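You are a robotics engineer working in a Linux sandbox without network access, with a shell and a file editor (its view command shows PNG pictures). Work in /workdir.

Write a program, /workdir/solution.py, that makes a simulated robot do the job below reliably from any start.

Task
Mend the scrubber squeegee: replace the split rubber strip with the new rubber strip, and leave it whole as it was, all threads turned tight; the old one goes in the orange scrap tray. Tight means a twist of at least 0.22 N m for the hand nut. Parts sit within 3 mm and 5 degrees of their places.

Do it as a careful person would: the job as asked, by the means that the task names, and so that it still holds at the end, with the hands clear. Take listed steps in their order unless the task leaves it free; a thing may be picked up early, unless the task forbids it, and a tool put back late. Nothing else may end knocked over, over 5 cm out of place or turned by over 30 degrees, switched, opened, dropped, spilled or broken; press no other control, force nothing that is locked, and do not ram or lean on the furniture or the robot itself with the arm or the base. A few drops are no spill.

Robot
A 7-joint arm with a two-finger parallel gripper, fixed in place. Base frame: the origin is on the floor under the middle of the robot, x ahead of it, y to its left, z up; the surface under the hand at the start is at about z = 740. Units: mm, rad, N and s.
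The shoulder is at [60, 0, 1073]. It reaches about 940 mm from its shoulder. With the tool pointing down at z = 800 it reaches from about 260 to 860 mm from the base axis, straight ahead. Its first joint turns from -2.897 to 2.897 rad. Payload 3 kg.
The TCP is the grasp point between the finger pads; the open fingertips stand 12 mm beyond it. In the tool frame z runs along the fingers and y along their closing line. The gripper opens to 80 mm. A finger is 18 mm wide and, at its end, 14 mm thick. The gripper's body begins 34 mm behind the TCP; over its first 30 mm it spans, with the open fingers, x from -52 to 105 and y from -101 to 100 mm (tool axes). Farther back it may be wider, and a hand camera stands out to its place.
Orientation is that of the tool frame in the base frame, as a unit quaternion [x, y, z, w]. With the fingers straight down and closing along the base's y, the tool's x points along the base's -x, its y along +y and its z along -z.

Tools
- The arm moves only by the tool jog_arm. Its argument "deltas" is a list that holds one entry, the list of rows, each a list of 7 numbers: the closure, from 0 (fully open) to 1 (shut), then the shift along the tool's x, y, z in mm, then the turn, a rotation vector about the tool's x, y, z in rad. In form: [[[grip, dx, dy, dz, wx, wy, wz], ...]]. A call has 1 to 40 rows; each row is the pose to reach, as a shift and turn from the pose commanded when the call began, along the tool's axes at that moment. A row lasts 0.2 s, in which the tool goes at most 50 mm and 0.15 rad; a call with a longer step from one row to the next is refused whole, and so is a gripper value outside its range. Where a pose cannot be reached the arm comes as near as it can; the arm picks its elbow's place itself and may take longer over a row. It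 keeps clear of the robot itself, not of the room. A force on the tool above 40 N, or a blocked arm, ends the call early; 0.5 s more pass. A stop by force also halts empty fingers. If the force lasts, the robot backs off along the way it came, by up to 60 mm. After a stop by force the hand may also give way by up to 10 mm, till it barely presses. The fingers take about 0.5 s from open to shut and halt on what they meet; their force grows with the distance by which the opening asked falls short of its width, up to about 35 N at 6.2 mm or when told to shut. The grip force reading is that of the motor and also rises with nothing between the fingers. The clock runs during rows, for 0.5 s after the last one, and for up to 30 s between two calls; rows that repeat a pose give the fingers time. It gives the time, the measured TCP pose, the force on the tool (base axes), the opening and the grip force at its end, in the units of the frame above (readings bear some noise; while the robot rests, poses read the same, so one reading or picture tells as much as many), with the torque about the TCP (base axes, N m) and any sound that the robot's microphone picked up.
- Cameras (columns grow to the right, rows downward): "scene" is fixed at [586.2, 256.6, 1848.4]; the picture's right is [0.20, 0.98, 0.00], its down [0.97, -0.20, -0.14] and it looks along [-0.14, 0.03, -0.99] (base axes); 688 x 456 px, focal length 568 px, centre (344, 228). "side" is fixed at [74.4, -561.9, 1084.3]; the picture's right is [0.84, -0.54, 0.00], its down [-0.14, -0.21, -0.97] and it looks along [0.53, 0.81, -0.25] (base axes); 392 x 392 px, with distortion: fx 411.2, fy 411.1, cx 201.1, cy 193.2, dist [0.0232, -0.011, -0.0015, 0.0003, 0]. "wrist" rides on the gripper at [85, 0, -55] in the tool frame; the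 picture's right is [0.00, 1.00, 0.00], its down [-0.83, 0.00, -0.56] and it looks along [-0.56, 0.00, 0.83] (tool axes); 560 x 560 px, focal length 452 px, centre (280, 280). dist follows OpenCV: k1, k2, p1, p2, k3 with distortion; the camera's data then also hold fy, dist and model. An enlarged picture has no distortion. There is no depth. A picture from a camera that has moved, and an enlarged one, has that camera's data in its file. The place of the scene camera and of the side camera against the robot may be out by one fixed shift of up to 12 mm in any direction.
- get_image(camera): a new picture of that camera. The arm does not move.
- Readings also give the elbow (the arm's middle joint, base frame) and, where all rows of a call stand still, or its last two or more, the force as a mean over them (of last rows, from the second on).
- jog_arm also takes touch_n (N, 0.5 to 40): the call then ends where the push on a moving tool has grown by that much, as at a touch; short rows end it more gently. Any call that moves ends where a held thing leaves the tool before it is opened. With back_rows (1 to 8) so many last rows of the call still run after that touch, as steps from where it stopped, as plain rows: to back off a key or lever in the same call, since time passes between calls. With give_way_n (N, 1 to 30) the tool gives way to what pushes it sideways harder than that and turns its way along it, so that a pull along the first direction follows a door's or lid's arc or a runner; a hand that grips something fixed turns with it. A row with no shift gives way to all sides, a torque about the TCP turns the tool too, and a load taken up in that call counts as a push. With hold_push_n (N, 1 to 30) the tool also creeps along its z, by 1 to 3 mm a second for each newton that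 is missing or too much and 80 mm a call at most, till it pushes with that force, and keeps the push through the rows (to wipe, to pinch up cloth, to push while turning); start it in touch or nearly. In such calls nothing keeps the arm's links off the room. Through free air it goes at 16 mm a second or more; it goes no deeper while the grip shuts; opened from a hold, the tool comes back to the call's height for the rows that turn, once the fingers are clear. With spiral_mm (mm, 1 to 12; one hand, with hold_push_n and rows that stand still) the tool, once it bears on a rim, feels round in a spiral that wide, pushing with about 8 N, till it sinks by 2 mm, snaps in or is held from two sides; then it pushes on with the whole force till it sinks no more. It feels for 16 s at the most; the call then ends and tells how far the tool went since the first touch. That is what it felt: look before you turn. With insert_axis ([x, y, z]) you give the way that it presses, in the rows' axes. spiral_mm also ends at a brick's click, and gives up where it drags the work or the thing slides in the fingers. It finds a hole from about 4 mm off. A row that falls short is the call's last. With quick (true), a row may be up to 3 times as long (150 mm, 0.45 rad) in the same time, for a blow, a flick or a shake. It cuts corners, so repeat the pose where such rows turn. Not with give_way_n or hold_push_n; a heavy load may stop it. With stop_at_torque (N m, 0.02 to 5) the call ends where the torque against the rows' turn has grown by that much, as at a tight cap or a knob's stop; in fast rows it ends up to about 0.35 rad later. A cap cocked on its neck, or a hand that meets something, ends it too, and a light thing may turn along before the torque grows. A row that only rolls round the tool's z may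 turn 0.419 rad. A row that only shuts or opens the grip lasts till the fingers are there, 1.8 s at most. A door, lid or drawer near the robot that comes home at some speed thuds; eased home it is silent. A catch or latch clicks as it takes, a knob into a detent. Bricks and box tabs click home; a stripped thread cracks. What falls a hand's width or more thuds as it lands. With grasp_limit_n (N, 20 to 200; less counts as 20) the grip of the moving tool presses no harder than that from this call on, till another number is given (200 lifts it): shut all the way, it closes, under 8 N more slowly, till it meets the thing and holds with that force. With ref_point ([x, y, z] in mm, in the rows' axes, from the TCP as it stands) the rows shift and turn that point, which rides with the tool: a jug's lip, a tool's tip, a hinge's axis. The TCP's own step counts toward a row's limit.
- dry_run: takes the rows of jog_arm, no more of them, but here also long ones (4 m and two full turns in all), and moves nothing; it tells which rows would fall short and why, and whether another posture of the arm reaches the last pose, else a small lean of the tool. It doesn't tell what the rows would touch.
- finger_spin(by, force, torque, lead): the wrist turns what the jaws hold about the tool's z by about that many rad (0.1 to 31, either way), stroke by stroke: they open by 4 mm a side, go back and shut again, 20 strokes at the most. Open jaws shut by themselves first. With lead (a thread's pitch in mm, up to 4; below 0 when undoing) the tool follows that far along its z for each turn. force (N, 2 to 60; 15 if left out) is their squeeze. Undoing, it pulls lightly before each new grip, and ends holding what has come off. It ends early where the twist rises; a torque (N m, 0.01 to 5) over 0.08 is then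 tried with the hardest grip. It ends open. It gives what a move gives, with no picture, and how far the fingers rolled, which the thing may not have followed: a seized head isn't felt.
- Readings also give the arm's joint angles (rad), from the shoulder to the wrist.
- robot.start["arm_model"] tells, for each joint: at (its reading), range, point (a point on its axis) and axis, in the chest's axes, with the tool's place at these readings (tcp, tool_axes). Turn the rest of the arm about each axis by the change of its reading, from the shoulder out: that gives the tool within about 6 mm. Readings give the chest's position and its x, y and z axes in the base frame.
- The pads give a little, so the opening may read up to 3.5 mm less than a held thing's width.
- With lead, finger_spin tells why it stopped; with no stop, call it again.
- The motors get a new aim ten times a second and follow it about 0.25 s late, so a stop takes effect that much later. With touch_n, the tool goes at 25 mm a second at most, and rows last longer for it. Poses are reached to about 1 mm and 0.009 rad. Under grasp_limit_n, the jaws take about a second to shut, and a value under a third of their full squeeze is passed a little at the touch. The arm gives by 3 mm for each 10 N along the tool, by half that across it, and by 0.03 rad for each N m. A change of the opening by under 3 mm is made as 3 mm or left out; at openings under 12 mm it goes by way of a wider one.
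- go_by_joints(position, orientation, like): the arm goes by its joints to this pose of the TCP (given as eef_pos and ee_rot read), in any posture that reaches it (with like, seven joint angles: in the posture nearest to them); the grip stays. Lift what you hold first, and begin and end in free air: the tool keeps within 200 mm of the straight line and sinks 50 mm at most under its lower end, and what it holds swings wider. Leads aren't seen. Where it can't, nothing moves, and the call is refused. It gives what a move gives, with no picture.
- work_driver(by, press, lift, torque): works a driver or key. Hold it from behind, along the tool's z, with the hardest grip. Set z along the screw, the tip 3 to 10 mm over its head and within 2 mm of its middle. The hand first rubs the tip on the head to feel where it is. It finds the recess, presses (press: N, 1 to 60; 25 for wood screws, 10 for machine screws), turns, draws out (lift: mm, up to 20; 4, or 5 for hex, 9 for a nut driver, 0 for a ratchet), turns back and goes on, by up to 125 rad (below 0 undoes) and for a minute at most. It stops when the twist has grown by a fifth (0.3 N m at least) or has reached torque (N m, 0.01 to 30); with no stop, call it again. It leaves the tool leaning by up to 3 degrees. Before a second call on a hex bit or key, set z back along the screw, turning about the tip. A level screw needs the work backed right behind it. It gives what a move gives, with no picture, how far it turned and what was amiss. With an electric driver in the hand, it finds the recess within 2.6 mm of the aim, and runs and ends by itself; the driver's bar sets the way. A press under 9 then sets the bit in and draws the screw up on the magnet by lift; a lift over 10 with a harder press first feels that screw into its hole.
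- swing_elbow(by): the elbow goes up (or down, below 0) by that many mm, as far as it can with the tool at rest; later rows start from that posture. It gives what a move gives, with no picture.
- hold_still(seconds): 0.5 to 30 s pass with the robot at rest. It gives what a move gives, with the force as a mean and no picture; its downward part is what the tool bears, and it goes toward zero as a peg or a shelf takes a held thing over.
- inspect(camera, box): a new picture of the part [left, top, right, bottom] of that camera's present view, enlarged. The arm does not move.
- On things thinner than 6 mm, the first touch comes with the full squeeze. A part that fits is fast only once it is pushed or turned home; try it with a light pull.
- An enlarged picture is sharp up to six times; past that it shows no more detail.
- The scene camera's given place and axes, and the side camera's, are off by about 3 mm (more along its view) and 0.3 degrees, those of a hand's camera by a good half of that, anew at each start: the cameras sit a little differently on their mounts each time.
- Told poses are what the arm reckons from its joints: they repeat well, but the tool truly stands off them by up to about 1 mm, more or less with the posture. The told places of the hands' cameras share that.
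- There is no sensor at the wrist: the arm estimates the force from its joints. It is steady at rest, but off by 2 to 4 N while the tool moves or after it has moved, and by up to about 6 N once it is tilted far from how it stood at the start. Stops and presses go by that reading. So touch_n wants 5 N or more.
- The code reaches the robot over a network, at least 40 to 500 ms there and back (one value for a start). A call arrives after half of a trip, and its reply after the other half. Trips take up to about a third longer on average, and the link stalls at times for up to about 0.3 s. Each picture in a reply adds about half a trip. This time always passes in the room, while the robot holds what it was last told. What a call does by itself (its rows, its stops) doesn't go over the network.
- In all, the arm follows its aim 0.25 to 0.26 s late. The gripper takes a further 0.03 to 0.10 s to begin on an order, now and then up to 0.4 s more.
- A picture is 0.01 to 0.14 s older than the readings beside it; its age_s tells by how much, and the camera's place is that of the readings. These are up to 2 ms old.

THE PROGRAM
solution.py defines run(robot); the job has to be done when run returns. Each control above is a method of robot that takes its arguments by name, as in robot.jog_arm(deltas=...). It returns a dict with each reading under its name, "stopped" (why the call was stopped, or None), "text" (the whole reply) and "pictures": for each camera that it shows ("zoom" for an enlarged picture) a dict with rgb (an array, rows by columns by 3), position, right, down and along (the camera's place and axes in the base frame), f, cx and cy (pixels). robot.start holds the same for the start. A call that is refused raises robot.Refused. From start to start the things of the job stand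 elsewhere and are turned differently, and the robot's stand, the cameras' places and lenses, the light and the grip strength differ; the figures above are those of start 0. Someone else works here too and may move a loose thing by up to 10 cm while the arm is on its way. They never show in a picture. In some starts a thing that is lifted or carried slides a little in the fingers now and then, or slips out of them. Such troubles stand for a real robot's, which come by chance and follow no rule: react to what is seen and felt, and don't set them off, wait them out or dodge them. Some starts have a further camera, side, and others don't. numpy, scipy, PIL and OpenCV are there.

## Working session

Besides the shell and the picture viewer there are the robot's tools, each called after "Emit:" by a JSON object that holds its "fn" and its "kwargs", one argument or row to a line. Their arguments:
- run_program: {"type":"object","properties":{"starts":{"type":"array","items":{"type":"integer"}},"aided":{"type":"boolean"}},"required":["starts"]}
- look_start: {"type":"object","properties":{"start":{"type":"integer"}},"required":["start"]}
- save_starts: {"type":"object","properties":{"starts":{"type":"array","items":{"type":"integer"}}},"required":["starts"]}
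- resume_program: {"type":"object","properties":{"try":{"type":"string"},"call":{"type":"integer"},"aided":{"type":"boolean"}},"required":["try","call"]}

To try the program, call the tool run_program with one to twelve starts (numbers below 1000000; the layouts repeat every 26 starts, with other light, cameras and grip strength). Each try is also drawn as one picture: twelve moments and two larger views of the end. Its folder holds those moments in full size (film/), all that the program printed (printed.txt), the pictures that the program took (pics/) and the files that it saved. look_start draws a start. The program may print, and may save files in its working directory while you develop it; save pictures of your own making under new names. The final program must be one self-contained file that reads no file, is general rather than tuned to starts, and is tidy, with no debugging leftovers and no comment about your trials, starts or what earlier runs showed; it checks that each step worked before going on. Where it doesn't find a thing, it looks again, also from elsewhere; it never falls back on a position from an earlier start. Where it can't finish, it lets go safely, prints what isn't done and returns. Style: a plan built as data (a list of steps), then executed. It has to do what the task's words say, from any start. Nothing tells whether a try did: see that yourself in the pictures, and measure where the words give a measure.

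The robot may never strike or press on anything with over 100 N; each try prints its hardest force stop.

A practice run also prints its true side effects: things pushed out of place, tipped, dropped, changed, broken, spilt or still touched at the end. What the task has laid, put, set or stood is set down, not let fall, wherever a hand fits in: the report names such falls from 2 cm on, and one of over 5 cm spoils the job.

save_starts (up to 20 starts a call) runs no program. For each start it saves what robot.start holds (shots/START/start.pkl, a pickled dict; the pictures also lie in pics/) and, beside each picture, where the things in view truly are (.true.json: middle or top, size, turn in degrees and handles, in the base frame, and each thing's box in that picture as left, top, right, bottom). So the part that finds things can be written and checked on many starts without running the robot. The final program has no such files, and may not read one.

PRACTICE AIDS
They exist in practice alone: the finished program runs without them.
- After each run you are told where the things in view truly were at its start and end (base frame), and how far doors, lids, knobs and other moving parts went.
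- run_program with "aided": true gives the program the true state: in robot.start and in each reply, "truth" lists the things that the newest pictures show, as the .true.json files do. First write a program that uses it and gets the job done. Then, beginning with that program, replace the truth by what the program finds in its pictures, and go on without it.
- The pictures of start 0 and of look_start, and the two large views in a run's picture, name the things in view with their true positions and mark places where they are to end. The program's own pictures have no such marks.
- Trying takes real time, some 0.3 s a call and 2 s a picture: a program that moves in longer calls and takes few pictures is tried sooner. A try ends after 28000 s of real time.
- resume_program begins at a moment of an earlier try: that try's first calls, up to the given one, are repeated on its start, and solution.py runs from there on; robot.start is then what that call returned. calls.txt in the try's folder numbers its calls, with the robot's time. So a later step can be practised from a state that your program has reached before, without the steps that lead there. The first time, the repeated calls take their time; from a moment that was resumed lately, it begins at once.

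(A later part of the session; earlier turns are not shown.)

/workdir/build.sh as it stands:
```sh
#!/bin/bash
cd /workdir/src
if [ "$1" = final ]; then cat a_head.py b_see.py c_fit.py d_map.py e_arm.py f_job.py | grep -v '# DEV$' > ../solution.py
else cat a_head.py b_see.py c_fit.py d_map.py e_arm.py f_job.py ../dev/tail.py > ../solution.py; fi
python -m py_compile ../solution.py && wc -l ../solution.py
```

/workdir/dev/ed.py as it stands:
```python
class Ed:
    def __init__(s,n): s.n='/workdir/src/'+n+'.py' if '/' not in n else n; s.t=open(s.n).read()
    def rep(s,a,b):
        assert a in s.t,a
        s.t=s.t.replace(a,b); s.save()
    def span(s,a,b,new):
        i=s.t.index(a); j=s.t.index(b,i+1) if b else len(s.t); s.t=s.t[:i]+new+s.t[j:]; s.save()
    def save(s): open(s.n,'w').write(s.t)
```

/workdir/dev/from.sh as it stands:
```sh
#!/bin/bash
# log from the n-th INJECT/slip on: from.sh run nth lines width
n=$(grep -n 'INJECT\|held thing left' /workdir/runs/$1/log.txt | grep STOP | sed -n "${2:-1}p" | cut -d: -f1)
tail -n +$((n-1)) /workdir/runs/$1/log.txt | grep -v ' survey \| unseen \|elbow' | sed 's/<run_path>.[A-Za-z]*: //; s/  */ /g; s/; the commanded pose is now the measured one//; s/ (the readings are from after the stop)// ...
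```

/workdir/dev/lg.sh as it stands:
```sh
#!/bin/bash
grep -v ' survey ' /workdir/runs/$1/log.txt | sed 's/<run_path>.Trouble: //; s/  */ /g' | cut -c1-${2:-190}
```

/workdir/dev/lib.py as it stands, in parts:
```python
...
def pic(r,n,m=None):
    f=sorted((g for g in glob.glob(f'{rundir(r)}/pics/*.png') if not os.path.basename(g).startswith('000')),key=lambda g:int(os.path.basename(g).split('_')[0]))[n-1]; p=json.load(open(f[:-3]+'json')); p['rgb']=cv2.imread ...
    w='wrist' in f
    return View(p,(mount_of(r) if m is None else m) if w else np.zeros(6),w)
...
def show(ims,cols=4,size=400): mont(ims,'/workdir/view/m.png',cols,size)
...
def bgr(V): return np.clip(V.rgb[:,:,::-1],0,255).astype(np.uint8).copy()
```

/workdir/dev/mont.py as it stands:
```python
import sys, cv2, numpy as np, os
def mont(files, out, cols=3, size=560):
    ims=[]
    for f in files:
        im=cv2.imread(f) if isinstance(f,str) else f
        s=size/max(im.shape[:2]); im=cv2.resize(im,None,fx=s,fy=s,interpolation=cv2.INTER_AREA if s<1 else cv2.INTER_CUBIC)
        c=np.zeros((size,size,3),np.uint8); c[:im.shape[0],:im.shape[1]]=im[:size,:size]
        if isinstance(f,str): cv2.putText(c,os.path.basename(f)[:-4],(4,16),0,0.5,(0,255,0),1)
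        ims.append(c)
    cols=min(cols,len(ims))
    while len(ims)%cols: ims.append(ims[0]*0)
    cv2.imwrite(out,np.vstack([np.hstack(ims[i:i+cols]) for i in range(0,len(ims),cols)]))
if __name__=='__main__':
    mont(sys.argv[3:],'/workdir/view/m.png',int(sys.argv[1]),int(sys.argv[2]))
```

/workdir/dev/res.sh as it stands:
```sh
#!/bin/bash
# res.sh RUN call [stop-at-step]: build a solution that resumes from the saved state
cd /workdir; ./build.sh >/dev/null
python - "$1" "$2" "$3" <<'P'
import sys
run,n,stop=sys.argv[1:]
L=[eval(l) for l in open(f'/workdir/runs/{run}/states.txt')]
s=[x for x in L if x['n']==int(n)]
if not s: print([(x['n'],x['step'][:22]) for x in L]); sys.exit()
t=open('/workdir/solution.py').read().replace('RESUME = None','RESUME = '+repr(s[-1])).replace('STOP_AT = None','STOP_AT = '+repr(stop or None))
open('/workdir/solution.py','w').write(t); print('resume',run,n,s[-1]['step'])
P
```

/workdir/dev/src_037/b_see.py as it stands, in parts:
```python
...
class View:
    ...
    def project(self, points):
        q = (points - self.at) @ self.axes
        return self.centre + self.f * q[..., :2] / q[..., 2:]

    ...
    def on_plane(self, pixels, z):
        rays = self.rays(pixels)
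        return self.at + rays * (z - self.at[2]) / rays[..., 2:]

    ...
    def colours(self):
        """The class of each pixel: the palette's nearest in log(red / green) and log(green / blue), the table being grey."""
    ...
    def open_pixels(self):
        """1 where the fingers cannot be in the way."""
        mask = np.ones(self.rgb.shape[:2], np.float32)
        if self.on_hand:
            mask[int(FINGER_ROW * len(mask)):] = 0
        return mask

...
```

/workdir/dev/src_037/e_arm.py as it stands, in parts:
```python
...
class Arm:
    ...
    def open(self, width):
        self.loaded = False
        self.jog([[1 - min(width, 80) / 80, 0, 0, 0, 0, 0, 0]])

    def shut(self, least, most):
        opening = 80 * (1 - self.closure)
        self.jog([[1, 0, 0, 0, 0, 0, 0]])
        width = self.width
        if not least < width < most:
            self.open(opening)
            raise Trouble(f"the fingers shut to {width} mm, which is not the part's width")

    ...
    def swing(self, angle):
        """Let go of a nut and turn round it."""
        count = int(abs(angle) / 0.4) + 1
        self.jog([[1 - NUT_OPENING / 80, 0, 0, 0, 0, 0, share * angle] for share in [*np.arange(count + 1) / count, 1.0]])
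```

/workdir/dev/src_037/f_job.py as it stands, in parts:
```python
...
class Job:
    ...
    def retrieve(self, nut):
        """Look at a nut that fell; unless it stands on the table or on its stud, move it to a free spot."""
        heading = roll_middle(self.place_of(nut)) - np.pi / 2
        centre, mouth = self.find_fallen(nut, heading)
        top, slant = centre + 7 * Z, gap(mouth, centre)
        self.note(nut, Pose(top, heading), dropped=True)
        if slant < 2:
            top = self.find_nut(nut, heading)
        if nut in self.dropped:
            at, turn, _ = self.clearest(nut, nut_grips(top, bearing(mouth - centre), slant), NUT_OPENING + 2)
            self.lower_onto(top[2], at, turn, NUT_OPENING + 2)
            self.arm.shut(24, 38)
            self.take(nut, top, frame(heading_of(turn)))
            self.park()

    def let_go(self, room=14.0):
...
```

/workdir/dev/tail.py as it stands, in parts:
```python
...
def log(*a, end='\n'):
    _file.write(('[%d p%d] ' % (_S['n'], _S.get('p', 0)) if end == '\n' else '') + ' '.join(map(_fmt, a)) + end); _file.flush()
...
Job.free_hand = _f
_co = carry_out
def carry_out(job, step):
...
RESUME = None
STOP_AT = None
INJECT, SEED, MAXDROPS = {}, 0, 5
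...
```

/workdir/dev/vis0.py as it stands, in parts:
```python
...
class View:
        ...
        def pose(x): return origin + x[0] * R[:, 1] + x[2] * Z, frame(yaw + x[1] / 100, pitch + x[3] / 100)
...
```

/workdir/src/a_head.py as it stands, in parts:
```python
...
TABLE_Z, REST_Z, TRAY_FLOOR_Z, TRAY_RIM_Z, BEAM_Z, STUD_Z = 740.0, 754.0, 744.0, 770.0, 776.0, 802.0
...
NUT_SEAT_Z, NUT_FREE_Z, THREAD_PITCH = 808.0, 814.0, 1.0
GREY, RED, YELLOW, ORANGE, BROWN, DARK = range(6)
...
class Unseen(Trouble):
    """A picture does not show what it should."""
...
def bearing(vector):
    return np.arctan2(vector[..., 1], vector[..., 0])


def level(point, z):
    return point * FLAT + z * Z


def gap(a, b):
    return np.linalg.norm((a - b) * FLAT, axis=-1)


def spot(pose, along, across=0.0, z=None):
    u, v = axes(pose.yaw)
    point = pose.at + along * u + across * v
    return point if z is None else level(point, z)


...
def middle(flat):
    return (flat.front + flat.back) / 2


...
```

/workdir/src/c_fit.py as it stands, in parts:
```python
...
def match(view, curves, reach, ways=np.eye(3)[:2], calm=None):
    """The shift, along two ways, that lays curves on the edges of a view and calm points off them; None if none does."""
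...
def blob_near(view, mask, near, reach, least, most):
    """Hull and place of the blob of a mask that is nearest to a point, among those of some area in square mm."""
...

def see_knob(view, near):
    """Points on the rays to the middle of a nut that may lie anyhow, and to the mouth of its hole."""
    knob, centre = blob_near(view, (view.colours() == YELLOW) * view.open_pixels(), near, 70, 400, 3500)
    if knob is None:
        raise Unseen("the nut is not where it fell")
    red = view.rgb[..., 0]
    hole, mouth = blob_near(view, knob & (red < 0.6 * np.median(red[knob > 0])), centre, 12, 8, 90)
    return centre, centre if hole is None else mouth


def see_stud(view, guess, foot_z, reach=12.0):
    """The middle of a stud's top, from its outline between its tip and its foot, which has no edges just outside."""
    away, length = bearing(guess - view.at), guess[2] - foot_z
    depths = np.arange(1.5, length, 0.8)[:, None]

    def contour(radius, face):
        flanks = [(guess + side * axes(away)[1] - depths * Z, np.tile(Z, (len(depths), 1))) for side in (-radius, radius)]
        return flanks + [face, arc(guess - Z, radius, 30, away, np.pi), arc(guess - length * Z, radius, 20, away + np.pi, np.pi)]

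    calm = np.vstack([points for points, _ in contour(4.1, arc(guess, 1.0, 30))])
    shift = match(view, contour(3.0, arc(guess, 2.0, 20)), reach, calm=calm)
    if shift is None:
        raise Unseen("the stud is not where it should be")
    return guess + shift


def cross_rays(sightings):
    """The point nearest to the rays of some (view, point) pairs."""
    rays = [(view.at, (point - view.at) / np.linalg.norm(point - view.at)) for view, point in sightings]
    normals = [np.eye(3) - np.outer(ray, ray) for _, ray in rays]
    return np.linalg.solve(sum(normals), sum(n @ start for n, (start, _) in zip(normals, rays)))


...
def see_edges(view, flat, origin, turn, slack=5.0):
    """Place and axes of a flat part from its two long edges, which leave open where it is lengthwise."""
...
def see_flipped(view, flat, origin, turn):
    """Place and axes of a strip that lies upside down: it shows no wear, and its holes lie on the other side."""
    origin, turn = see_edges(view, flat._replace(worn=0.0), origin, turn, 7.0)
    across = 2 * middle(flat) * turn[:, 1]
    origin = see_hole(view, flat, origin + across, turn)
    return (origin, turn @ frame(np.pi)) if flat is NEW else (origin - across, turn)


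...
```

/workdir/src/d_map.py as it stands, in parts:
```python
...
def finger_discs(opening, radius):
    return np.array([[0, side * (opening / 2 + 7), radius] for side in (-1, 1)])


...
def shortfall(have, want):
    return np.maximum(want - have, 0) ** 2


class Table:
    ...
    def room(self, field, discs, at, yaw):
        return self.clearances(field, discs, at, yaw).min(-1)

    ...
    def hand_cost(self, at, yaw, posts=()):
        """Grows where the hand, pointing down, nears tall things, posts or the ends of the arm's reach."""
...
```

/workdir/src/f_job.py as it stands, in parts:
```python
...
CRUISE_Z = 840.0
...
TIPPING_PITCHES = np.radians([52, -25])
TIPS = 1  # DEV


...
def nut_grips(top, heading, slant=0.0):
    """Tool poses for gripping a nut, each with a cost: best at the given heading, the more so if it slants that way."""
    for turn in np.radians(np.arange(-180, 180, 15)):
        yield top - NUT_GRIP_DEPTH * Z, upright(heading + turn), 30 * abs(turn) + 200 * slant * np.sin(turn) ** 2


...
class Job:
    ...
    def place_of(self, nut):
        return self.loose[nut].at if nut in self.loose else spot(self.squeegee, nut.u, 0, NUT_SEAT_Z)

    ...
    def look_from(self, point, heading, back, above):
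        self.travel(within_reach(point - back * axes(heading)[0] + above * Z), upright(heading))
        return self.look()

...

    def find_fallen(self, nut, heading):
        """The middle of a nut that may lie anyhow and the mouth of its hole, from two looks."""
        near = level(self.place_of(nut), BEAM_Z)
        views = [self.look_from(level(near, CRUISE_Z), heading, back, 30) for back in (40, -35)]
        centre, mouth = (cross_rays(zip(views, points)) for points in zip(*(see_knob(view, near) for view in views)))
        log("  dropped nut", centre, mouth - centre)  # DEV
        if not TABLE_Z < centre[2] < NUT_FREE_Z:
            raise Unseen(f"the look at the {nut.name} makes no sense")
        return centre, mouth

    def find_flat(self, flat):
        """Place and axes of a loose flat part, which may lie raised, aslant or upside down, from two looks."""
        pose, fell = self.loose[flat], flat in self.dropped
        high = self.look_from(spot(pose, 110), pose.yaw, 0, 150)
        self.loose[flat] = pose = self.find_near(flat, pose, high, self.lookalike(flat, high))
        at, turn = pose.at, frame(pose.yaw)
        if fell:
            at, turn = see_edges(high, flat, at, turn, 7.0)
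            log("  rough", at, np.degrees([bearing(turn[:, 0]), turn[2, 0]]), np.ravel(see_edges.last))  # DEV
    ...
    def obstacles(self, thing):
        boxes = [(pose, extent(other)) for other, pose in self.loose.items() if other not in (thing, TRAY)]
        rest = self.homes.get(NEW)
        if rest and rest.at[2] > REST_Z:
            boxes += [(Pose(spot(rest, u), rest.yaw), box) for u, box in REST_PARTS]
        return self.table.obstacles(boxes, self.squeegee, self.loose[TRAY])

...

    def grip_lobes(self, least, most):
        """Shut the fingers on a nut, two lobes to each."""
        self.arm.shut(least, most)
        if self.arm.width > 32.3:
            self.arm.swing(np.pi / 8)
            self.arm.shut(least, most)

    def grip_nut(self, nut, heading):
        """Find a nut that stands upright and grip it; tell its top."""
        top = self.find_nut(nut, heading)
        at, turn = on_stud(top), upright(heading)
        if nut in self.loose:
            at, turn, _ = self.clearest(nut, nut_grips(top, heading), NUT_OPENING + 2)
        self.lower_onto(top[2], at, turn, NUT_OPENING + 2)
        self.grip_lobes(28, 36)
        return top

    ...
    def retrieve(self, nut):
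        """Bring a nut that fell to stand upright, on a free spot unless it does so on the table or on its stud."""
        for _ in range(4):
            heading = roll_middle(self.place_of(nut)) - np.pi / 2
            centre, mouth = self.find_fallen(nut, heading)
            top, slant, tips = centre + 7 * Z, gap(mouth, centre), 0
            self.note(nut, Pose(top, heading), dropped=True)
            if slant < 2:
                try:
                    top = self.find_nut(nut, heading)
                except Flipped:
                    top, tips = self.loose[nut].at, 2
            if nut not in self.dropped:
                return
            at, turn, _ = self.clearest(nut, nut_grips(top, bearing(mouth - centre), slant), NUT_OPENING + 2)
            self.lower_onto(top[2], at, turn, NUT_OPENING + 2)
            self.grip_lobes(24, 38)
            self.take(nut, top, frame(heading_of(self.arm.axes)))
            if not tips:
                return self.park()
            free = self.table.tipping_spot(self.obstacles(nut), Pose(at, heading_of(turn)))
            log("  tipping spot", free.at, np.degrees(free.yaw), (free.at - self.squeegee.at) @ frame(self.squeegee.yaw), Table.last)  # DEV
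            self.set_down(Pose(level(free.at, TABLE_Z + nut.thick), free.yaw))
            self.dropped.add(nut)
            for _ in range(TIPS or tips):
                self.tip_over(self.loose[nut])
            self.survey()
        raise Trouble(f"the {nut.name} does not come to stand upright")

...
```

View /workdir/view/m.png

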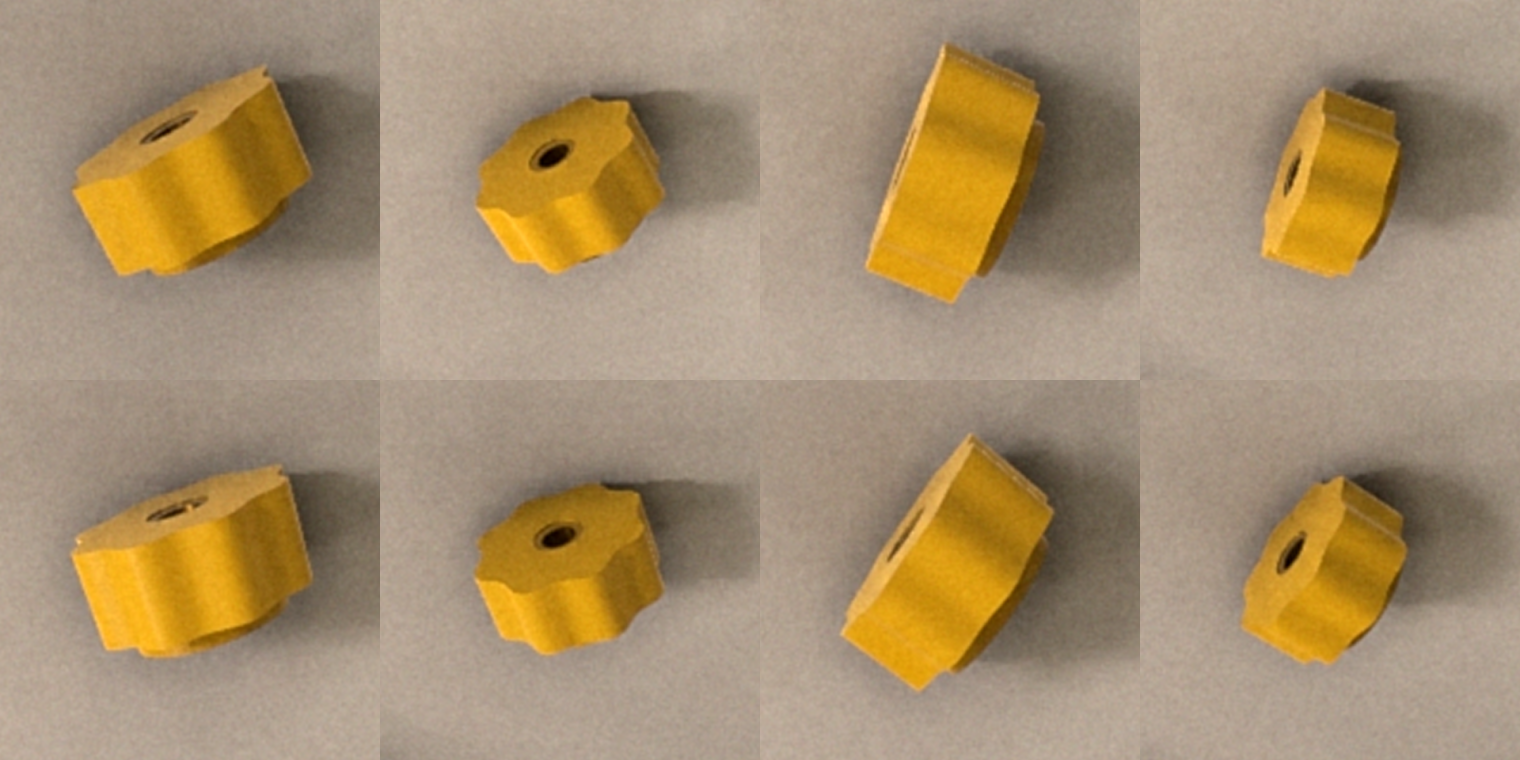

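```bash
cd /workdir/src; PYTHONPATH=../dev python - <<'E'
from ed import Ed
c=Ed('c_fit')
c.span('def see_knob(','def see_stud(','''def see_knob(view, near):
    """Points on the rays to the middle of a nut that may lie anyhow and to the mouth of its hole, and its outline's spread."""
    knob, centre = blob_near(view, (view.colours() == YELLOW) * view.open_pixels(), near, 70, 400, 3500)
    if knob is None:
        raise Unseen("the nut is not where it fell")
    red = view.rgb[..., 0]
    hole, mouth = blob_near(view, knob & (red < 0.6 * np.median(red[knob > 0])), centre, 12, 8, 90)
    return centre, centre if hole is None else mouth, np.cov(view.on_plane(np.argwhere(knob)[:, ::-1], near[2])[:, :2].T)


''')
f=Ed('f_job')
f.span('    def find_fallen(','    def find_flat(','''    def find_fallen(self, nut, heading):
        """The middle of a nut that may lie anyhow, the way from there to its hole's mouth, and whether it is on its side."""
        near = level(self.place_of(nut), BEAM_Z)
        views = [self.look_from(level(near, CRUISE_Z), heading, back, 30) for back in (40, -35)]
        centres, mouths, spreads = zip(*(see_knob(view, near) for view in views))
        centre, mouth = (cross_rays(zip(views, points)) for points in (centres, mouths))
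        (narrow, wide), ways = np.linalg.eigh(spreads[0])
        log("  dropped nut", centre, mouth - centre, np.sqrt(narrow / wide), np.degrees(bearing(ways[:, 0])))  # DEV
        if not TABLE_Z < centre[2] < NUT_FREE_Z:
            raise Unseen(f"the look at the {nut.name} makes no sense")
        on_side = narrow < 0.8 ** 2 * wide
        return centre, 8 * np.r_[ways[:, 0], 0] if on_side else mouth - centre, on_side

''')
f.rep('''            centre, mouth = self.find_fallen(nut, heading)
            top, slant, tips = centre + 7 * Z, gap(mouth, centre), 0
''','''            centre, axis, on_side = self.find_fallen(nut, heading)
            top, slant, tips = centre + 7 * Z, gap(axis, 0), int(on_side)
''')
f.rep("nut_grips(top, bearing(mouth - centre), slant)","nut_grips(top, bearing(axis), slant)")
f.rep('''            self.grip_lobes(24, 38)
''','''            if on_side:
                self.arm.shut(28, 36)
            else:
                self.grip_lobes(24, 38)
''')
E
cd ..; ./build.sh; cat > dev/t44.py <<'E'
exec(open('/workdir/dev/lib.py').read())
import re
for d in sorted(glob.glob('/workdir/runs/02[3-7]_*')+glob.glob('/workdir/runs/03[5-8]_*')+glob.glob('/workdir/runs/045_*')):
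    r=tuple(int(x) for x in os.path.basename(d).split('_start'))
    if not os.path.exists(d+'/log.txt'): continue
    for l in open(d+'/log.txt'):
        m=re.match(r'\[\d+ p(\d+)\]\s+dropped nut \[(.*?)\] \[(.*?)\]',l)
        if m:
            try:
                V=pic(r,int(m[1])-1+(r[0]==45)); c=np.array(m[2].split(),float)
                w,e=np.linalg.eigh(see_knob(V,level(c,BEAM_Z))[2]); print(r,'z%.0f %.2f %.0f |'%(c[2],np.sqrt(w[0]/w[1]),np.degrees(bearing(e[:,0]))%180),end=' ')
            except Exception as e: print(r,e)
E
python dev/t44.py
```

```text
1688 ../solution.py
(23, 10) z750 0.98 141 | (23, 10) z749 0.98 149 | (23, 11) z749 0.99 130 | (23, 12) z751 0.99 116 | (23, 13) z750 1.00 23 | (23, 13) z750 0.99 153 | (23, 13) z751 1.00 162 | (23, 13) z761 0.94 49 | (23, 13) z750 0.99 159 | (23, 14) z750 0.96 143 | (23, 2) z801 0.96 67 | (23, 2) z750 0.96 99 | (24, 11) z749 0.99 144 | (24, 11) z750 0.96 95 | (24, 16) z751 0.98 100 | (24, 17) z751 0.96 66 | (24, 17) z750 0.96 54 | (24, 17) z748 0.96 53 | (24, 18) z754 0.65 134 | (24, 18) z755 0.60 133 | (24, 18) z755 0.60 133 | (24, 18) z754 0.60 132 | (24, 18) z754 0.61 132 | (24, 18) z755 0.61 133 | (24, 18) z755 0.60 133 | (24, 19) z747 0.97 100 | (26, 19) z749 0.99 102 | (27, 28) z749 0.98 92 | (27, 36) z749 0.96 151 | (27, 37) z805 0.95 59 | (27, 37) z803 0.93 56 | (35, 31) z749 1.00 148 | (36, 105) z756 0.94 137 | (36, 105) z756 0.93 137 | (36, 105) z755 0.94 131 | (36, 105) z756 0.93 138 | (37, 32) z750 0.99 6 | (38, 101) z750 0.96 149 | (38, 107) z749 0.97 144 | (38, 108) z747 0.99 56 | (45, 108) z747 0.99 80 | (45, 108) z755 0.61 171 | (45, 108) z758 0.55 32 | (45, 108) z755 0.61 160 | (45, 108) z757 0.58 16 | (45, 108) z757 0.60 17 | (45, 108) z756 0.59 16 | (45, 108) z757 0.59 17 | (45, 108) z756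 0.60 16 | (45, 108) z757 0.59 16 | (45, 108) z757 0.59 17 | 
```

```bash
cd /workdir/src; PYTHONPATH=../dev python - <<'E'
from ed import Ed
f=Ed('f_job')
f.rep('''            if on_side:
                self.arm.shut(28, 36)
            else:
                self.grip_lobes(24, 38)
''','''            self.arm.shut(24, 38)
            if not on_side:
                self.square_up()
''')
f.span('    def grip_lobes(','    def grip_nut(','''    def square_up(self):
        """Regrip a nut that is held by single lobes, so that each finger has two."""
        if self.arm.width > 32.3:
            self.arm.swing(np.pi / 8)
            self.arm.shut(24, 38)

''')
f.rep("        self.grip_lobes(28, 36)\n","        self.arm.shut(28, 36)\n        self.square_up()\n")
f.rep("TIPS = 1  # DEV\n",""); f.rep("range(TIPS or tips)","range(tips)")
E
cd ..; dev/res.sh 045_start108 1; dev/res.sh 038_start108 288 "screw the second"
```

```text
[(289, 'screw the first hand n'), (344, 'screw the first hand n'), (370, 'screw the first hand n'), (387, 'screw the first hand n'), (398, 'screw the first hand n'), (409, 'screw the first hand n'), (420, 'screw the first hand n'), (431, 'screw the first hand n'), (442, 'screw the first hand n'), (453, 'screw the first hand n'), (464, 'screw the first hand n')]
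resume 038_start108 288 screw the first hand nut on tight
```

Emit:
{"fn": "resume_program", "kwargs": {
  "try": "038_start108",
  "call": 288,
  "aided": true
}}

```text
start 108: the program ran to its end; ended at 729 s after 166 calls; force stops 0; side effects: none; picture: runs/046_start108/film.png
truly, at the start (base frame, mm): scrubber squeegee middle [465.0, 328.0, 771.0], turned -106.0 degrees; new rubber strip middle [462.0, 553.0, 756.0], turned 162.0 degrees; clamp bar middle [452.0, 332.0, 786.0], turned -106.0 degrees; hand nut middle [479.0, 428.0, 799.0], turned -106.0 degrees; hand nut middle [425.0, 236.0, 799.0], turned -106.0 degrees; split rubber strip middle [445.0, 334.0, 778.0], turned -106.0 degrees; orange scrap tray top [556.0, -94.0, 744.0], turned -75.0 degrees; scrap tray middle [556.0, -94.0, 755.0], turned -75.0 degrees
truly, at the end (base frame, mm): scrubber squeegee middle [460.0, 323.0, 771.0], turned -106.0 degrees; new rubber strip middle [440.0, 329.0, 778.0], turned -106.0 degrees; clamp bar middle [447.0, 327.0, 786.0], turned -106.0 degrees; hand nut middle [579.0, 295.0, 748.0], turned 72.0 degrees; hand nut middle [419.0, 231.0, 799.0], turned -70.0 degrees; split rubber strip middle [555.0, -93.0, 746.0], turned -164.0 degrees; orange scrap tray top [556.0, -94.0, 744.0], turned -75.0 degrees; strip rest middle [461.0, 552.0, 747.0], turned 162.0 degrees; squeegee leaflet middle [771.0, 266.0, 873.0], turned -86.0 degrees; scrap tray middle [556.0, -94.0, 755.0], turned -75.0 degrees
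Not done: screw the second hand nut on tight; stand clear
```

```bash
cd /workdir; dev/lg.sh 046_start108 150 | sed -n '16,50p' | grep -v held
```

```text
[307 p5] T hand nut [ 412. 25. 748. -155. 180.]
[309 p5] T in hand hand nut [ -4.25 -1.43 4.98 179. ]
[310 p6] tipping spot [501.85 69.19 755. ] -8.94 [240. 120. 15.] 374.02
[312 p6] T in hand hand nut [ -0.09 -1.68 4.91 179. ]
[313 p6] T in hand hand nut [ -0.32 2.69 4.99 179. ]
[317 p7] set down short 2.17
[319 p7] T hand nut [499. 66. 748. 57. 180.]
[322 p7] elbow [187.49 -69.52 258.2 ] [-0.42 0.43 0.57 2.63 -2.67 0.85 -0.34]
[325 p7] T hand nut [499. 66. 769. 57. 180.]
[326 p7] elbow [ 199.67 -146.1 212.8 ] [-0.71 0.67 0.79 2.24 -0.46 0.92 -2.55]
[326 p7] T hand nut [491. 68. 774. 75. 103.]
[327 p7] KEY out of reach, approached as far as the arm can row 1
[327 p7] elbow raised -146.10 [-0.32 0.51 0.41 2.25 -0.12 0.85 -2.79] [0.16 0.19 0.62] clock: 533.9 eef_pos: [498.8, 69.8, 778.7] ee_rot: [0.973, -0.0
[328 p7] T hand nut [493. 68. 757. 75. 103.]
[328 p7] tipped [499.1 69.4 760.8] 30.70
[329 p7] T hand nut [494. 67. 756. 80. 90.]
[335 p7] T hand nut [495. 67. 777. 80. 90.]
[336 p7] T hand nut [498. 68. 781. 102. 13.]
[337 p7] KEY out of reach, approached as far as the arm can row 1
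[337 p7] elbow raised -143.35 [-0.28 0.5 0.39 2.25 -0.1 0.84 -2.8 ] [ 0.31 0.09 -0.25] clock: 553.7 eef_pos: [499.2, 69.9, 777.9] ee_rot: [0.973, -0.0
[338 p7] T hand nut [498. 67. 758. 102. 13.]
[338 p7] tipped [498.5 69.5 755.8] 30.90
[339 p7] T hand nut [501. 67. 748. 103. 0.]
[349 p10] dropped nut [500.98 68.49 750.97] [-0.72 0.16 7.38] 0.99 -58.97
[351 p11] near first hand nut [501.98 67.49 757.97] 0.00 0.84
[353 p12] nut [500.78 69.21 757.97] [501.11 69.21 756.64]
[355 p13] near first hand nut [502.11 67.21 757. ] 0.00 0.84
[357 p14] nut [500.99 69.09 757. ] [500.99 69.19 757.29]
[363 p15] T in hand hand nut [-1.3 -1.44 4.49 0. ]
[366 p16] T in hand hand nut [ 3.27 -1.93 8.3 1. ]
[367 p16] T in hand hand nut [3.57 1.9 7.7 0. ]
```

```bash
cd /workdir; for s in 101 102 107 110; do echo == $s; grep -B4 -A3 TROUBLE runs/038_start$s/log.txt | grep -v survey | sed 's/<run_path>.[A-Za-z]*: //; s/  */ /g; s/; the commanded pose is now the measured one//; s/carry_out //' | cut -c1-170; done
```

```text
== 101
[211 p42] grip cost 0.00
[217 p43] held new strip [-39.85 -7.63 -1.94] [0.1 0.05 0.09]
[222 p45] studs [[146.11 655.5 802. ] [288.79 515.52 802. ]] 199.88
[224 p46] held new strip [-39.32 -7.64 4.58] [0.12 6.49 0.03]
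[224 p46] TROUBLE the new strip has tipped in the fingers < lay_on line_up match [ 0.62 12.28]
[229 p47] held new strip [-39.81 -7.63 4.69] [0.04 6.52 0.02]
[231 p47] set down short -6.70
--
[445 p85] near second hand nut [-33.75 619.8 757. ] 0.00 0.88
[447 p86] nut [-34.87 618.38 757. ] [-34.81 618.36 756.84]
[454 p88] held second hand nut [-0.05 -0.08 -3.52] [-0.14 0.07 0. ]
[457 p88] STOP stopped in row 9: the held thing left the tool [ 74.7 627. 840. ] [-0.7 -1.8 -2.5]
[457 p88] TROUBLE the part slipped out of the fingers < screw_on_nut set_on_stud look_from travel go jog match [ 1.11 10.16]
[463 p89] unseen second hand nut [ 51.08 606.76 757. ] -4.24 0.50
== 102
[270 p57] near clamp bar [606.75 -34.07 750. ] -144.72 1.00
[273 p58] awry the clamp bar is out of sight
[273 p58] TROUBLE the clamp bar is out of sight < lay_on pick_flat find_free find_flat see_edges long_edges profiles match [ 0.73 13.38]
[277 p59] unseen clamp bar [614.19 -3.87 750. ] -150.34 -0.27
== 107
[276 p64] near first hand nut [191.3 460.73 757. ] 0.00 0.89
[278 p65] TROUBLE the nut is not where it should be < screw_on_nut grip_nut find_nut see_nut match [0.13 1.96]
[282 p66] unseen first hand nut [187.01 489.2 757. ] -123.35 0.50
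== 110
[157 p30] grip cost 0.00
[163 p31] held clamp bar [-40.98 0.19 3.04] [-0.06 -0.22 -0.17]
[163 p31] park [168.8 489.09 755. ] -49.80 [ 11.59 -95.74 15. ] 402.18
[165 p31] STOP stopped in row 5: the held thing left the tool [172.2 491.2 840.2] [ 2.2 0.3 -1.1]
[165 p31] TROUBLE the part slipped out of the fingers < take_off_bar park set_down travel go jog match [ 0.71 11.7 ]
--
[224 p42] touched 750.40 -25.84 -125.29
[225 p42] STOP stopped in row 15: the force on the tool passed its limit at 40 N (the readings are from after the stop) [152.5 512.5 762.1] [ 1.6 0.9 -0.5]
[229 p43] near clamp bar [141.4 503.89 750. ] -75.26 0.99
[229 p43] rough [133.34 501.75 729.62] [-74.29 0.94] [ 99 100 79 97]
[231 p44] TROUBLE the edges of the clamp bar are not where they should be < take_off_bar find_free find_flat see_edges match [0.91 9.59]
```

```bash
cd /workdir; dev/from.sh 038_start110 1 50 140
```

```text
[163 p31] park [168.8 489.09 755. ] -49.80 [ 11.59 -95.74 15. ] 402.18
[165 p31] STOP stopped in row 5: the held thing left the tool [172.2 491.2 840.2] [ 2.2 0.3 -1.1]
[165 p31] TROUBLE the part slipped out of the fingers < take_off_bar park set_down travel go jog
[174 p33] near clamp bar [192.11 534.15 750. ] -48.36 0.85
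[174 p33] rough [191.41 533.53 792.36] [-48.48 -2.04] [65 65 64 66]
[176 p34] flat [189.56 531.86 762.01] [-47.22 10.55] [81 81 29 81]
[176 p34] drag costs [ 453. 16. 10. 10. 4570. 18482. 40007. 250. 458. 518. 453.]
[176 p34] press [ -0. -20. 0.] 0 0 0.00
[180 p34] touched 748.90 -6.95 -52.23
[185 p35] near clamp bar [133.93 504.88 750. ] -49.74 0.99
[185 p35] rough [127.26 499.07 731.4 ] [-49.61 -1.88] [89 89 73 79]
[187 p36] awry the edges of the clamp bar are not where they should be
[187 p36] press [ -0. -45. 0.] 0 0 0.00
[191 p36] touched 750.30 -22.66 -112.03
[196 p37] near clamp bar [ 97.79 478.19 750. ] -51.57 0.99
[196 p37] rough [ 96.3 477.01 748.43] [-50.97 -0.15] [87 87 68 88]
[198 p38] flat [ 95.97 477.95 748.97] [-50.94 0.22] [72 72 72 72]
[198 p38] drag costs [ 711. 6636. 3873. 2521. 55. 10. 16. 391. 442. 1243. 1551.]
[198 p38] press [-0. 35. 0.] 0 0 0.00
[202 p38] touched 750.30 -26.92 -158.38
[203 p38] STOP stopped in row 12: the force on the tool passed its limit at 40 N [110.8 489. 762.4] [ 0.4 -0.8 0.8]
[207 p39] near clamp bar [110.39 486.96 750. ] -53.80 0.99
[207 p39] rough [108.85 485.83 742.4 ] [-53.45 0.13] [94 94 87 90]
[209 p40] flat [108.91 488.39 748.91] [-53.41 0.24] [73 73 73 73]
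[209 p40] drag costs [ 111. 5399. 2858. 1463. 6. 10. 16. 30. 67. 747. 1255.]
[209 p40] press [ 0. 20. 0.] 0 0 0.00
[213 p40] touched 750.50 -26.42 -141.76
[218 p41] near clamp bar [124.11 497.5 750. ] -64.07 0.99
[218 p41] rough [120.06 495.54 738.62] [-63.35 0.64] [96 96 96 98]
[220 p42] flat [121.8 498.67 749.07] [-63.46 0.07] [73 73 73 73]
[220 p42] drag costs [ 479. 6258. 3585. 1993. 55. 10. 121. 45. 57. 2227. 3893.]
[220 p42] press [ 0. 35. 0.] 0 0 0.00
[224 p42] touched 750.40 -25.84 -125.29
[225 p42] STOP stopped in row 15: the force on the tool passed its limit at 40 N [152.5 512.5 762.1] [ 1.6 0.9 -0.5]
[229 p43] near clamp bar [141.4 503.89 750. ] -75.26 0.99
[229 p43] rough [133.34 501.75 729.62] [-74.29 0.94] [ 99 100 79 97]
[231 p44] TROUBLE the edges of the clamp bar are not where they should be < take_off_bar find_free find_flat see_edges
[238 p46] near clamp bar [139.49 503.41 750. ] -74.57 0.99
[238 p46] rough [139.6 503.44 748.85] [-74.58 0.21] [90 90 65 90]
[240 p47] flat [139.08 505.08 748.97] [-74.53 0.19] [72 72 72 72]
[240 p47] drag costs [-250. 2226. 972. 127. 570. 2728. 6432. 45. 22. 1028. 3055.]
[240 p47] STEP put the split strip in the scrap tray
[250 p50] studs [[169.89 636.39 802. ] [298.83 483.2 802. ]] 200.23
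[250 p50] grip cost 0.00
[256 p51] held split strip [-41.43 -7.52 0.55] [-0.02 -0.02 -0.18]
[261 p52] tray [-2.84 1.38 0. ] 0.34 0.94
[265 p53] held split strip [-41.47 -7.49 0.7 ] [-0. 0.11 -0.21]
[267 p53] set down short 0.28
[273 p54] near split strip [564.48 378.55 749. ] -134.35 0.99
[273 p54] near scrap tray [561.23 381.69 770. ] -135.03 0.98
```

```bash
cd /workdir; dev/from.sh 037_start30 1 12 150; echo ...; grep -n "TROUBLE" runs/037_start30/log.txt | cut -c1-120 | head -5; ls runs/037_start30/pics | wc -l
```

```text
[210 p42] grip cost 0.00
[215 p42] STOP stopped in row 10: the held thing left the tool [423.1 565.7 775.6] [ 0. -0.6 0.4]
[215 p42] T in hand new rubber strip [-39.92 -0.37 19.69 0. ]
[216 p42] T in hand new rubber strip [-40.54 0.13 15.21 0. ]
[216 p42] TROUBLE the part slipped out of the fingers < lay_on pick_flat take feel go jog
[226 p44] near new strip [461.91 546.95 745. ] 161.59 0.93
[226 p44] rough [462.03 547.32 758.3 ] [162.03 -0.01] [77 78 77 79]
[228 p45] flat [459.5 547.99 758.84] [161.96 -0.29] [67 67 67 67]
[228 p45] drag costs [-250. 53. 610. 116. 10. 610. 30. 2057. 1541. 2049. 5078.]
[230 p46] near new strip [459.81 548.94 758.84] 161.96 0.98
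[230 p46] rough [459.55 548.15 758.5 ] [161.99 -0.15] [88 88 86 90]
[232 p47] flat [459.53 548.09 758.71] [162.01 -0.29] [66 66 66 66]
...
82:[216 p42] TROUBLE <run_path>.Trouble: the part slipped out of the fingers < carry_out lay_on pick_flat take feel go j
126:[279 p61] TROUBLE <run_path>.Trouble: the part slipped out of the fingers < carry_out lay_on find_studs travel go jo
140:[297 p66] TROUBLE <run_path>.Trouble: the fingers came down on something < carry_out lay_on pick_flat lower_onto mat
152:[313 p71] TROUBLE <run_path>.Trouble: the fingers came down on something < carry_out lay_on pick_flat lower_onto mat
164:[329 p76] TROUBLE <run_path>.Trouble: the fingers came down on something < carry_out lay_on pick_flat lower_onto mat
218
```

```bash
cd /workdir; sed -n '126,152p' runs/037_start30/log.txt | grep -v survey | cut -c1-130; cat > dev/t43.py <<'E'
exec(open('/workdir/dev/lib.py').read())
r=(37,30); ims=[]
for n in (63,64,65,66):
    V=pic(r,n); ims.append(np.clip(bgr(V)*1.25,0,255).astype(np.uint8))
show(ims,4,400)
E
python dev/t43.py
```

```text
[279 p61] TROUBLE <run_path>.Trouble: the part slipped out of the fingers < carry_out lay_on find_studs travel go jog match [ 0.85
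[280 p61]     T clamp bar [ 424. 428. 755. -105. 90.]
[285 p62]   unseen clamp bar [415.12 398.6 750. ] -104.59 0.78
[288 p63]   near clamp bar [432.54 424.72 750. ] -105.74 0.98
[288 p63]   rough [431.72 424.95 779.09] [-104.82 1.76] [73 73 26 72]
[290 p64]   flat [433.14 424.57 786.19] [-105.23 -4.34] [52 52 51 52]
[292 p65]   near clamp bar [430.57 419.02 786.19] -105.91 0.97
[292 p65]   rough [431.38 418.79 796.91] [-105.57 -12.65] [83 83 47 83]
[294 p66]   flat [431.68 418.7 785.76] [-105.21 -4.59] [52 52 53 53]
[294 p66]   grip cost 600.00
[297 p66] TROUBLE <run_path>.Trouble: the fingers came down on something < carry_out lay_on pick_flat lower_onto match [0.32 2.68]
[304 p68]   near clamp bar [429.79 419.24 785.76] -105.56 0.97
[304 p68]   rough [430.32 419.09 783.99] [-105.16 -9.24] [89 89 63 89]
[306 p69]   flat [431.65 418.73 788.82] [-106.08 -13.07] [51 51 14 51]
[308 p70]   near clamp bar [429.47 418.35 788.82] -105.39 0.97
[308 p70]   rough [430.54 418.05 785.88] [-105.23 -8.45] [88 88 54 88]
[310 p71]   flat [431.32 417.84 787.47] [-106.05 -12.68] [52 52 16 52]
[310 p71]   grip cost 620.00
[313 p71] TROUBLE <run_path>.Trouble: the fingers came down on something < carry_out lay_on pick_flat lower_onto match [0.3 2.5]
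```

View /workdir/view/m.png

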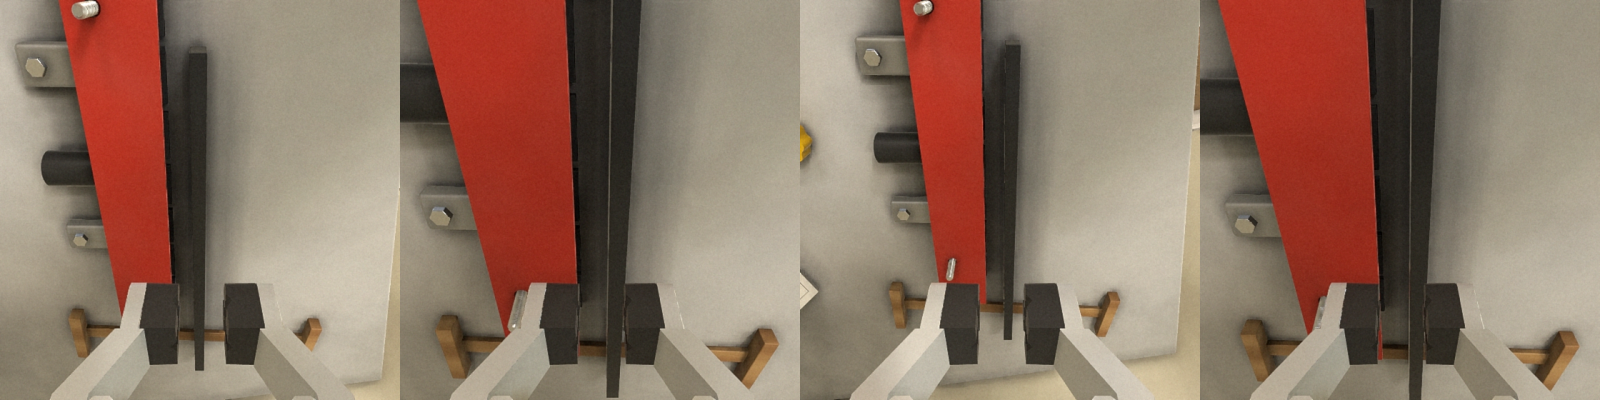

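```bash
cd /workdir/src; PYTHONPATH=../dev python - <<'E'
from ed import Ed
f=Ed('f_job')
f.rep('''            at, turn = see_edges(high, flat, at, turn, 7.0)
''','''            rough = see_edges(high, flat, at, turn, 7.0)
            at, turn = rough if rough[0][2] > lowest else (high.on_plane(high.project(at), lowest), turn)
''')
f.rep('''        pose, fell = self.loose[flat], flat in self.dropped
''','''        pose, fell, lowest = self.loose[flat], flat in self.dropped, TABLE_Z + flat.thick
''')
f.rep('''        lowest = TABLE_Z + flat.thick
        raised''','''        raised''')
f.rep('''            with suppress(Unseen):
                at, turn = see_flipped(low, flat, at, turn)
''','''            with suppress(*() if self.tried else [Unseen]):
                at, turn = see_flipped(low, flat, at, turn)
''')
f.span('''        along, turns = np.mgrid[-80:81:10, 0:4]''','''        log("  press"''','''        along, across, turns = np.mgrid[-130:131:10, -8:9:8, 0:4].reshape(3, -1)
        places, headings = spot(pose, along[:, None], middle(flat) + across[:, None], BEAM_Z), pose.yaw + turns * np.pi / 2
        costs = (np.abs(along) + 5 * np.abs(across) + 2 * shortfall(self.table.room(self.obstacles(flat), finger_discs(0, 8), places, headings), 0)
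                 + sum(self.table.hand_cost(places + share * shift, headings, self.posts) for share in np.linspace(0, 1, 4)))
        place, heading = places[costs.argmin()], headings[costs.argmin()]
''')
f.rep("along[costs.argmin()], turns[costs.argmin()]","along[costs.argmin()], across[costs.argmin()], turns[costs.argmin()]")
f.rep("flat.thick if flat in self.dropped else 0.0)","flat.thick - 7 * (len(self.tried) % 3) if flat in self.dropped else 0.0)")
E
cd ..; dev/res.sh 045_start108 344 "screw the second"
```

```text
resume 045_start108 344 screw the first hand nut on tight
```

Emit:
{"fn": "resume_program", "kwargs": {
  "try": "045_start108",
  "call": 344,
  "aided": true
}}

```text
start 108: the program ran to its end; ended at 869 s after 201 calls; force stops 0; side effects: none; picture: runs/047_start108/film.png
truly, at the start (base frame, mm): scrubber squeegee middle [465.0, 328.0, 771.0], turned -106.0 degrees; new rubber strip middle [462.0, 553.0, 756.0], turned 162.0 degrees; clamp bar middle [452.0, 332.0, 786.0], turned -106.0 degrees; hand nut middle [479.0, 428.0, 799.0], turned -106.0 degrees; hand nut middle [425.0, 236.0, 799.0], turned -106.0 degrees; split rubber strip middle [445.0, 334.0, 778.0], turned -106.0 degrees; orange scrap tray top [556.0, -94.0, 744.0], turned -75.0 degrees; scrap tray middle [556.0, -94.0, 755.0], turned -75.0 degrees
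truly, at the end (base frame, mm): scrubber squeegee middle [460.0, 320.0, 771.0], turned -107.0 degrees; new rubber strip middle [440.0, 327.0, 778.0], turned -107.0 degrees; clamp bar middle [447.0, 325.0, 786.0], turned -107.0 degrees; hand nut middle [579.0, 295.0, 748.0], turned 72.0 degrees; hand nut middle [417.0, 229.0, 799.0], turned 30.0 degrees; split rubber strip middle [555.0, -93.0, 746.0], turned -164.0 degrees; orange scrap tray top [556.0, -94.0, 744.0], turned -75.0 degrees; strip rest middle [461.0, 552.0, 747.0], turned 162.0 degrees; squeegee leaflet middle [771.0, 266.0, 873.0], turned -86.0 degrees; scrap tray middle [556.0, -94.0, 755.0], turned -75.0 degrees
Not done: screw the second hand nut on tight; stand clear
```

```bash
cd /workdir; dev/lg.sh 047_start108 150 | grep 'T hand\|dropped\|TROUB\|tipp\|STOP' | head -30
```

```text
[346 p0] T hand nut [499. 64. 756. 116. 90.]
[354 p3] dropped nut [498.79 65.59 756.81] [0. 0. 0.] 0.56 -153.09
[361 p4] tipping spot [408.42 44.05 755. ] -133.09 [288. 36. 15.] 225.20
[368 p5] T hand nut [410. 42. 756. 137. 90.]
[374 p5] T hand nut [409. 42. 778. 137. 90.]
[375 p5] T hand nut [410. 43. 774. 115. 166.]
[377 p5] T hand nut [410. 43. 753. 115. 166.]
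[377 p5] tipped [410.4 46.5 756.3] 30.90
[378 p5] T hand nut [413. 47. 748. 114. 180.]
[390 p8] dropped nut [412.95 46.59 746.8 ] [-0.72 0.36 11.26] 1.00 -124.56
[402 p11] tipping spot [501.85 69.19 755. ] -16.86 [240. 120. 15.] 381.50
[415 p12] T hand nut [504. 66. 749. -34. 179.]
[416 p12] T hand nut [503. 66. 771. -34. 179.]
[417 p12] T hand nut [494. 69. 771. -75. 102.]
[419 p12] T hand nut [495. 68. 757. -79. 101.]
[419 p12] tipped [499.6 69.5 764.4] 31.20
[426 p12] T hand nut [ 497. 68. 777. -106. 90.]
[427 p12] T hand nut [ 497. 68. 779. -174. 13.]
[429 p12] T hand nut [ 499. 67. 757. -174. 13.]
[429 p12] tipped [499. 70. 755.5] 30.90
[430 p12] T hand nut [ 502. 67. 748. -177. 0.]
[440 p15] dropped nut [501.81 68.15 750.55] [-0.65 0.19 7.38] 0.99 -62.57
```

```bash
cd /workdir; sed -i 's/^INJECT, SEED, MAXDROPS = .*/INJECT, SEED, MAXDROPS = dict(bar=0.6, strip=0.4), 1, 4/' dev/tail.py; ./build.sh; sed -i 's/^STOP_AT = None/STOP_AT = "screw the first"/' solution.py; cat > dev/sum.sh <<'E'
#!/bin/bash
# one line per start: drops, landing poses, troubles
for d in /workdir/runs/$1_start*; do echo "$(basename $d): drops $(grep -c 'STOP INJECT\|STOP.*held thing left' $d/log.txt) presses $(grep -c ' press ' $d/log.txt) troubles $(grep -c TROUBLE $d/log.txt) last: $(grep STEP $d/log.txt | tail -1 | cut -d' ' -f4-8)"; done
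E
chmod +x dev/sum.sh
```

```text
1687 ../solution.py
```

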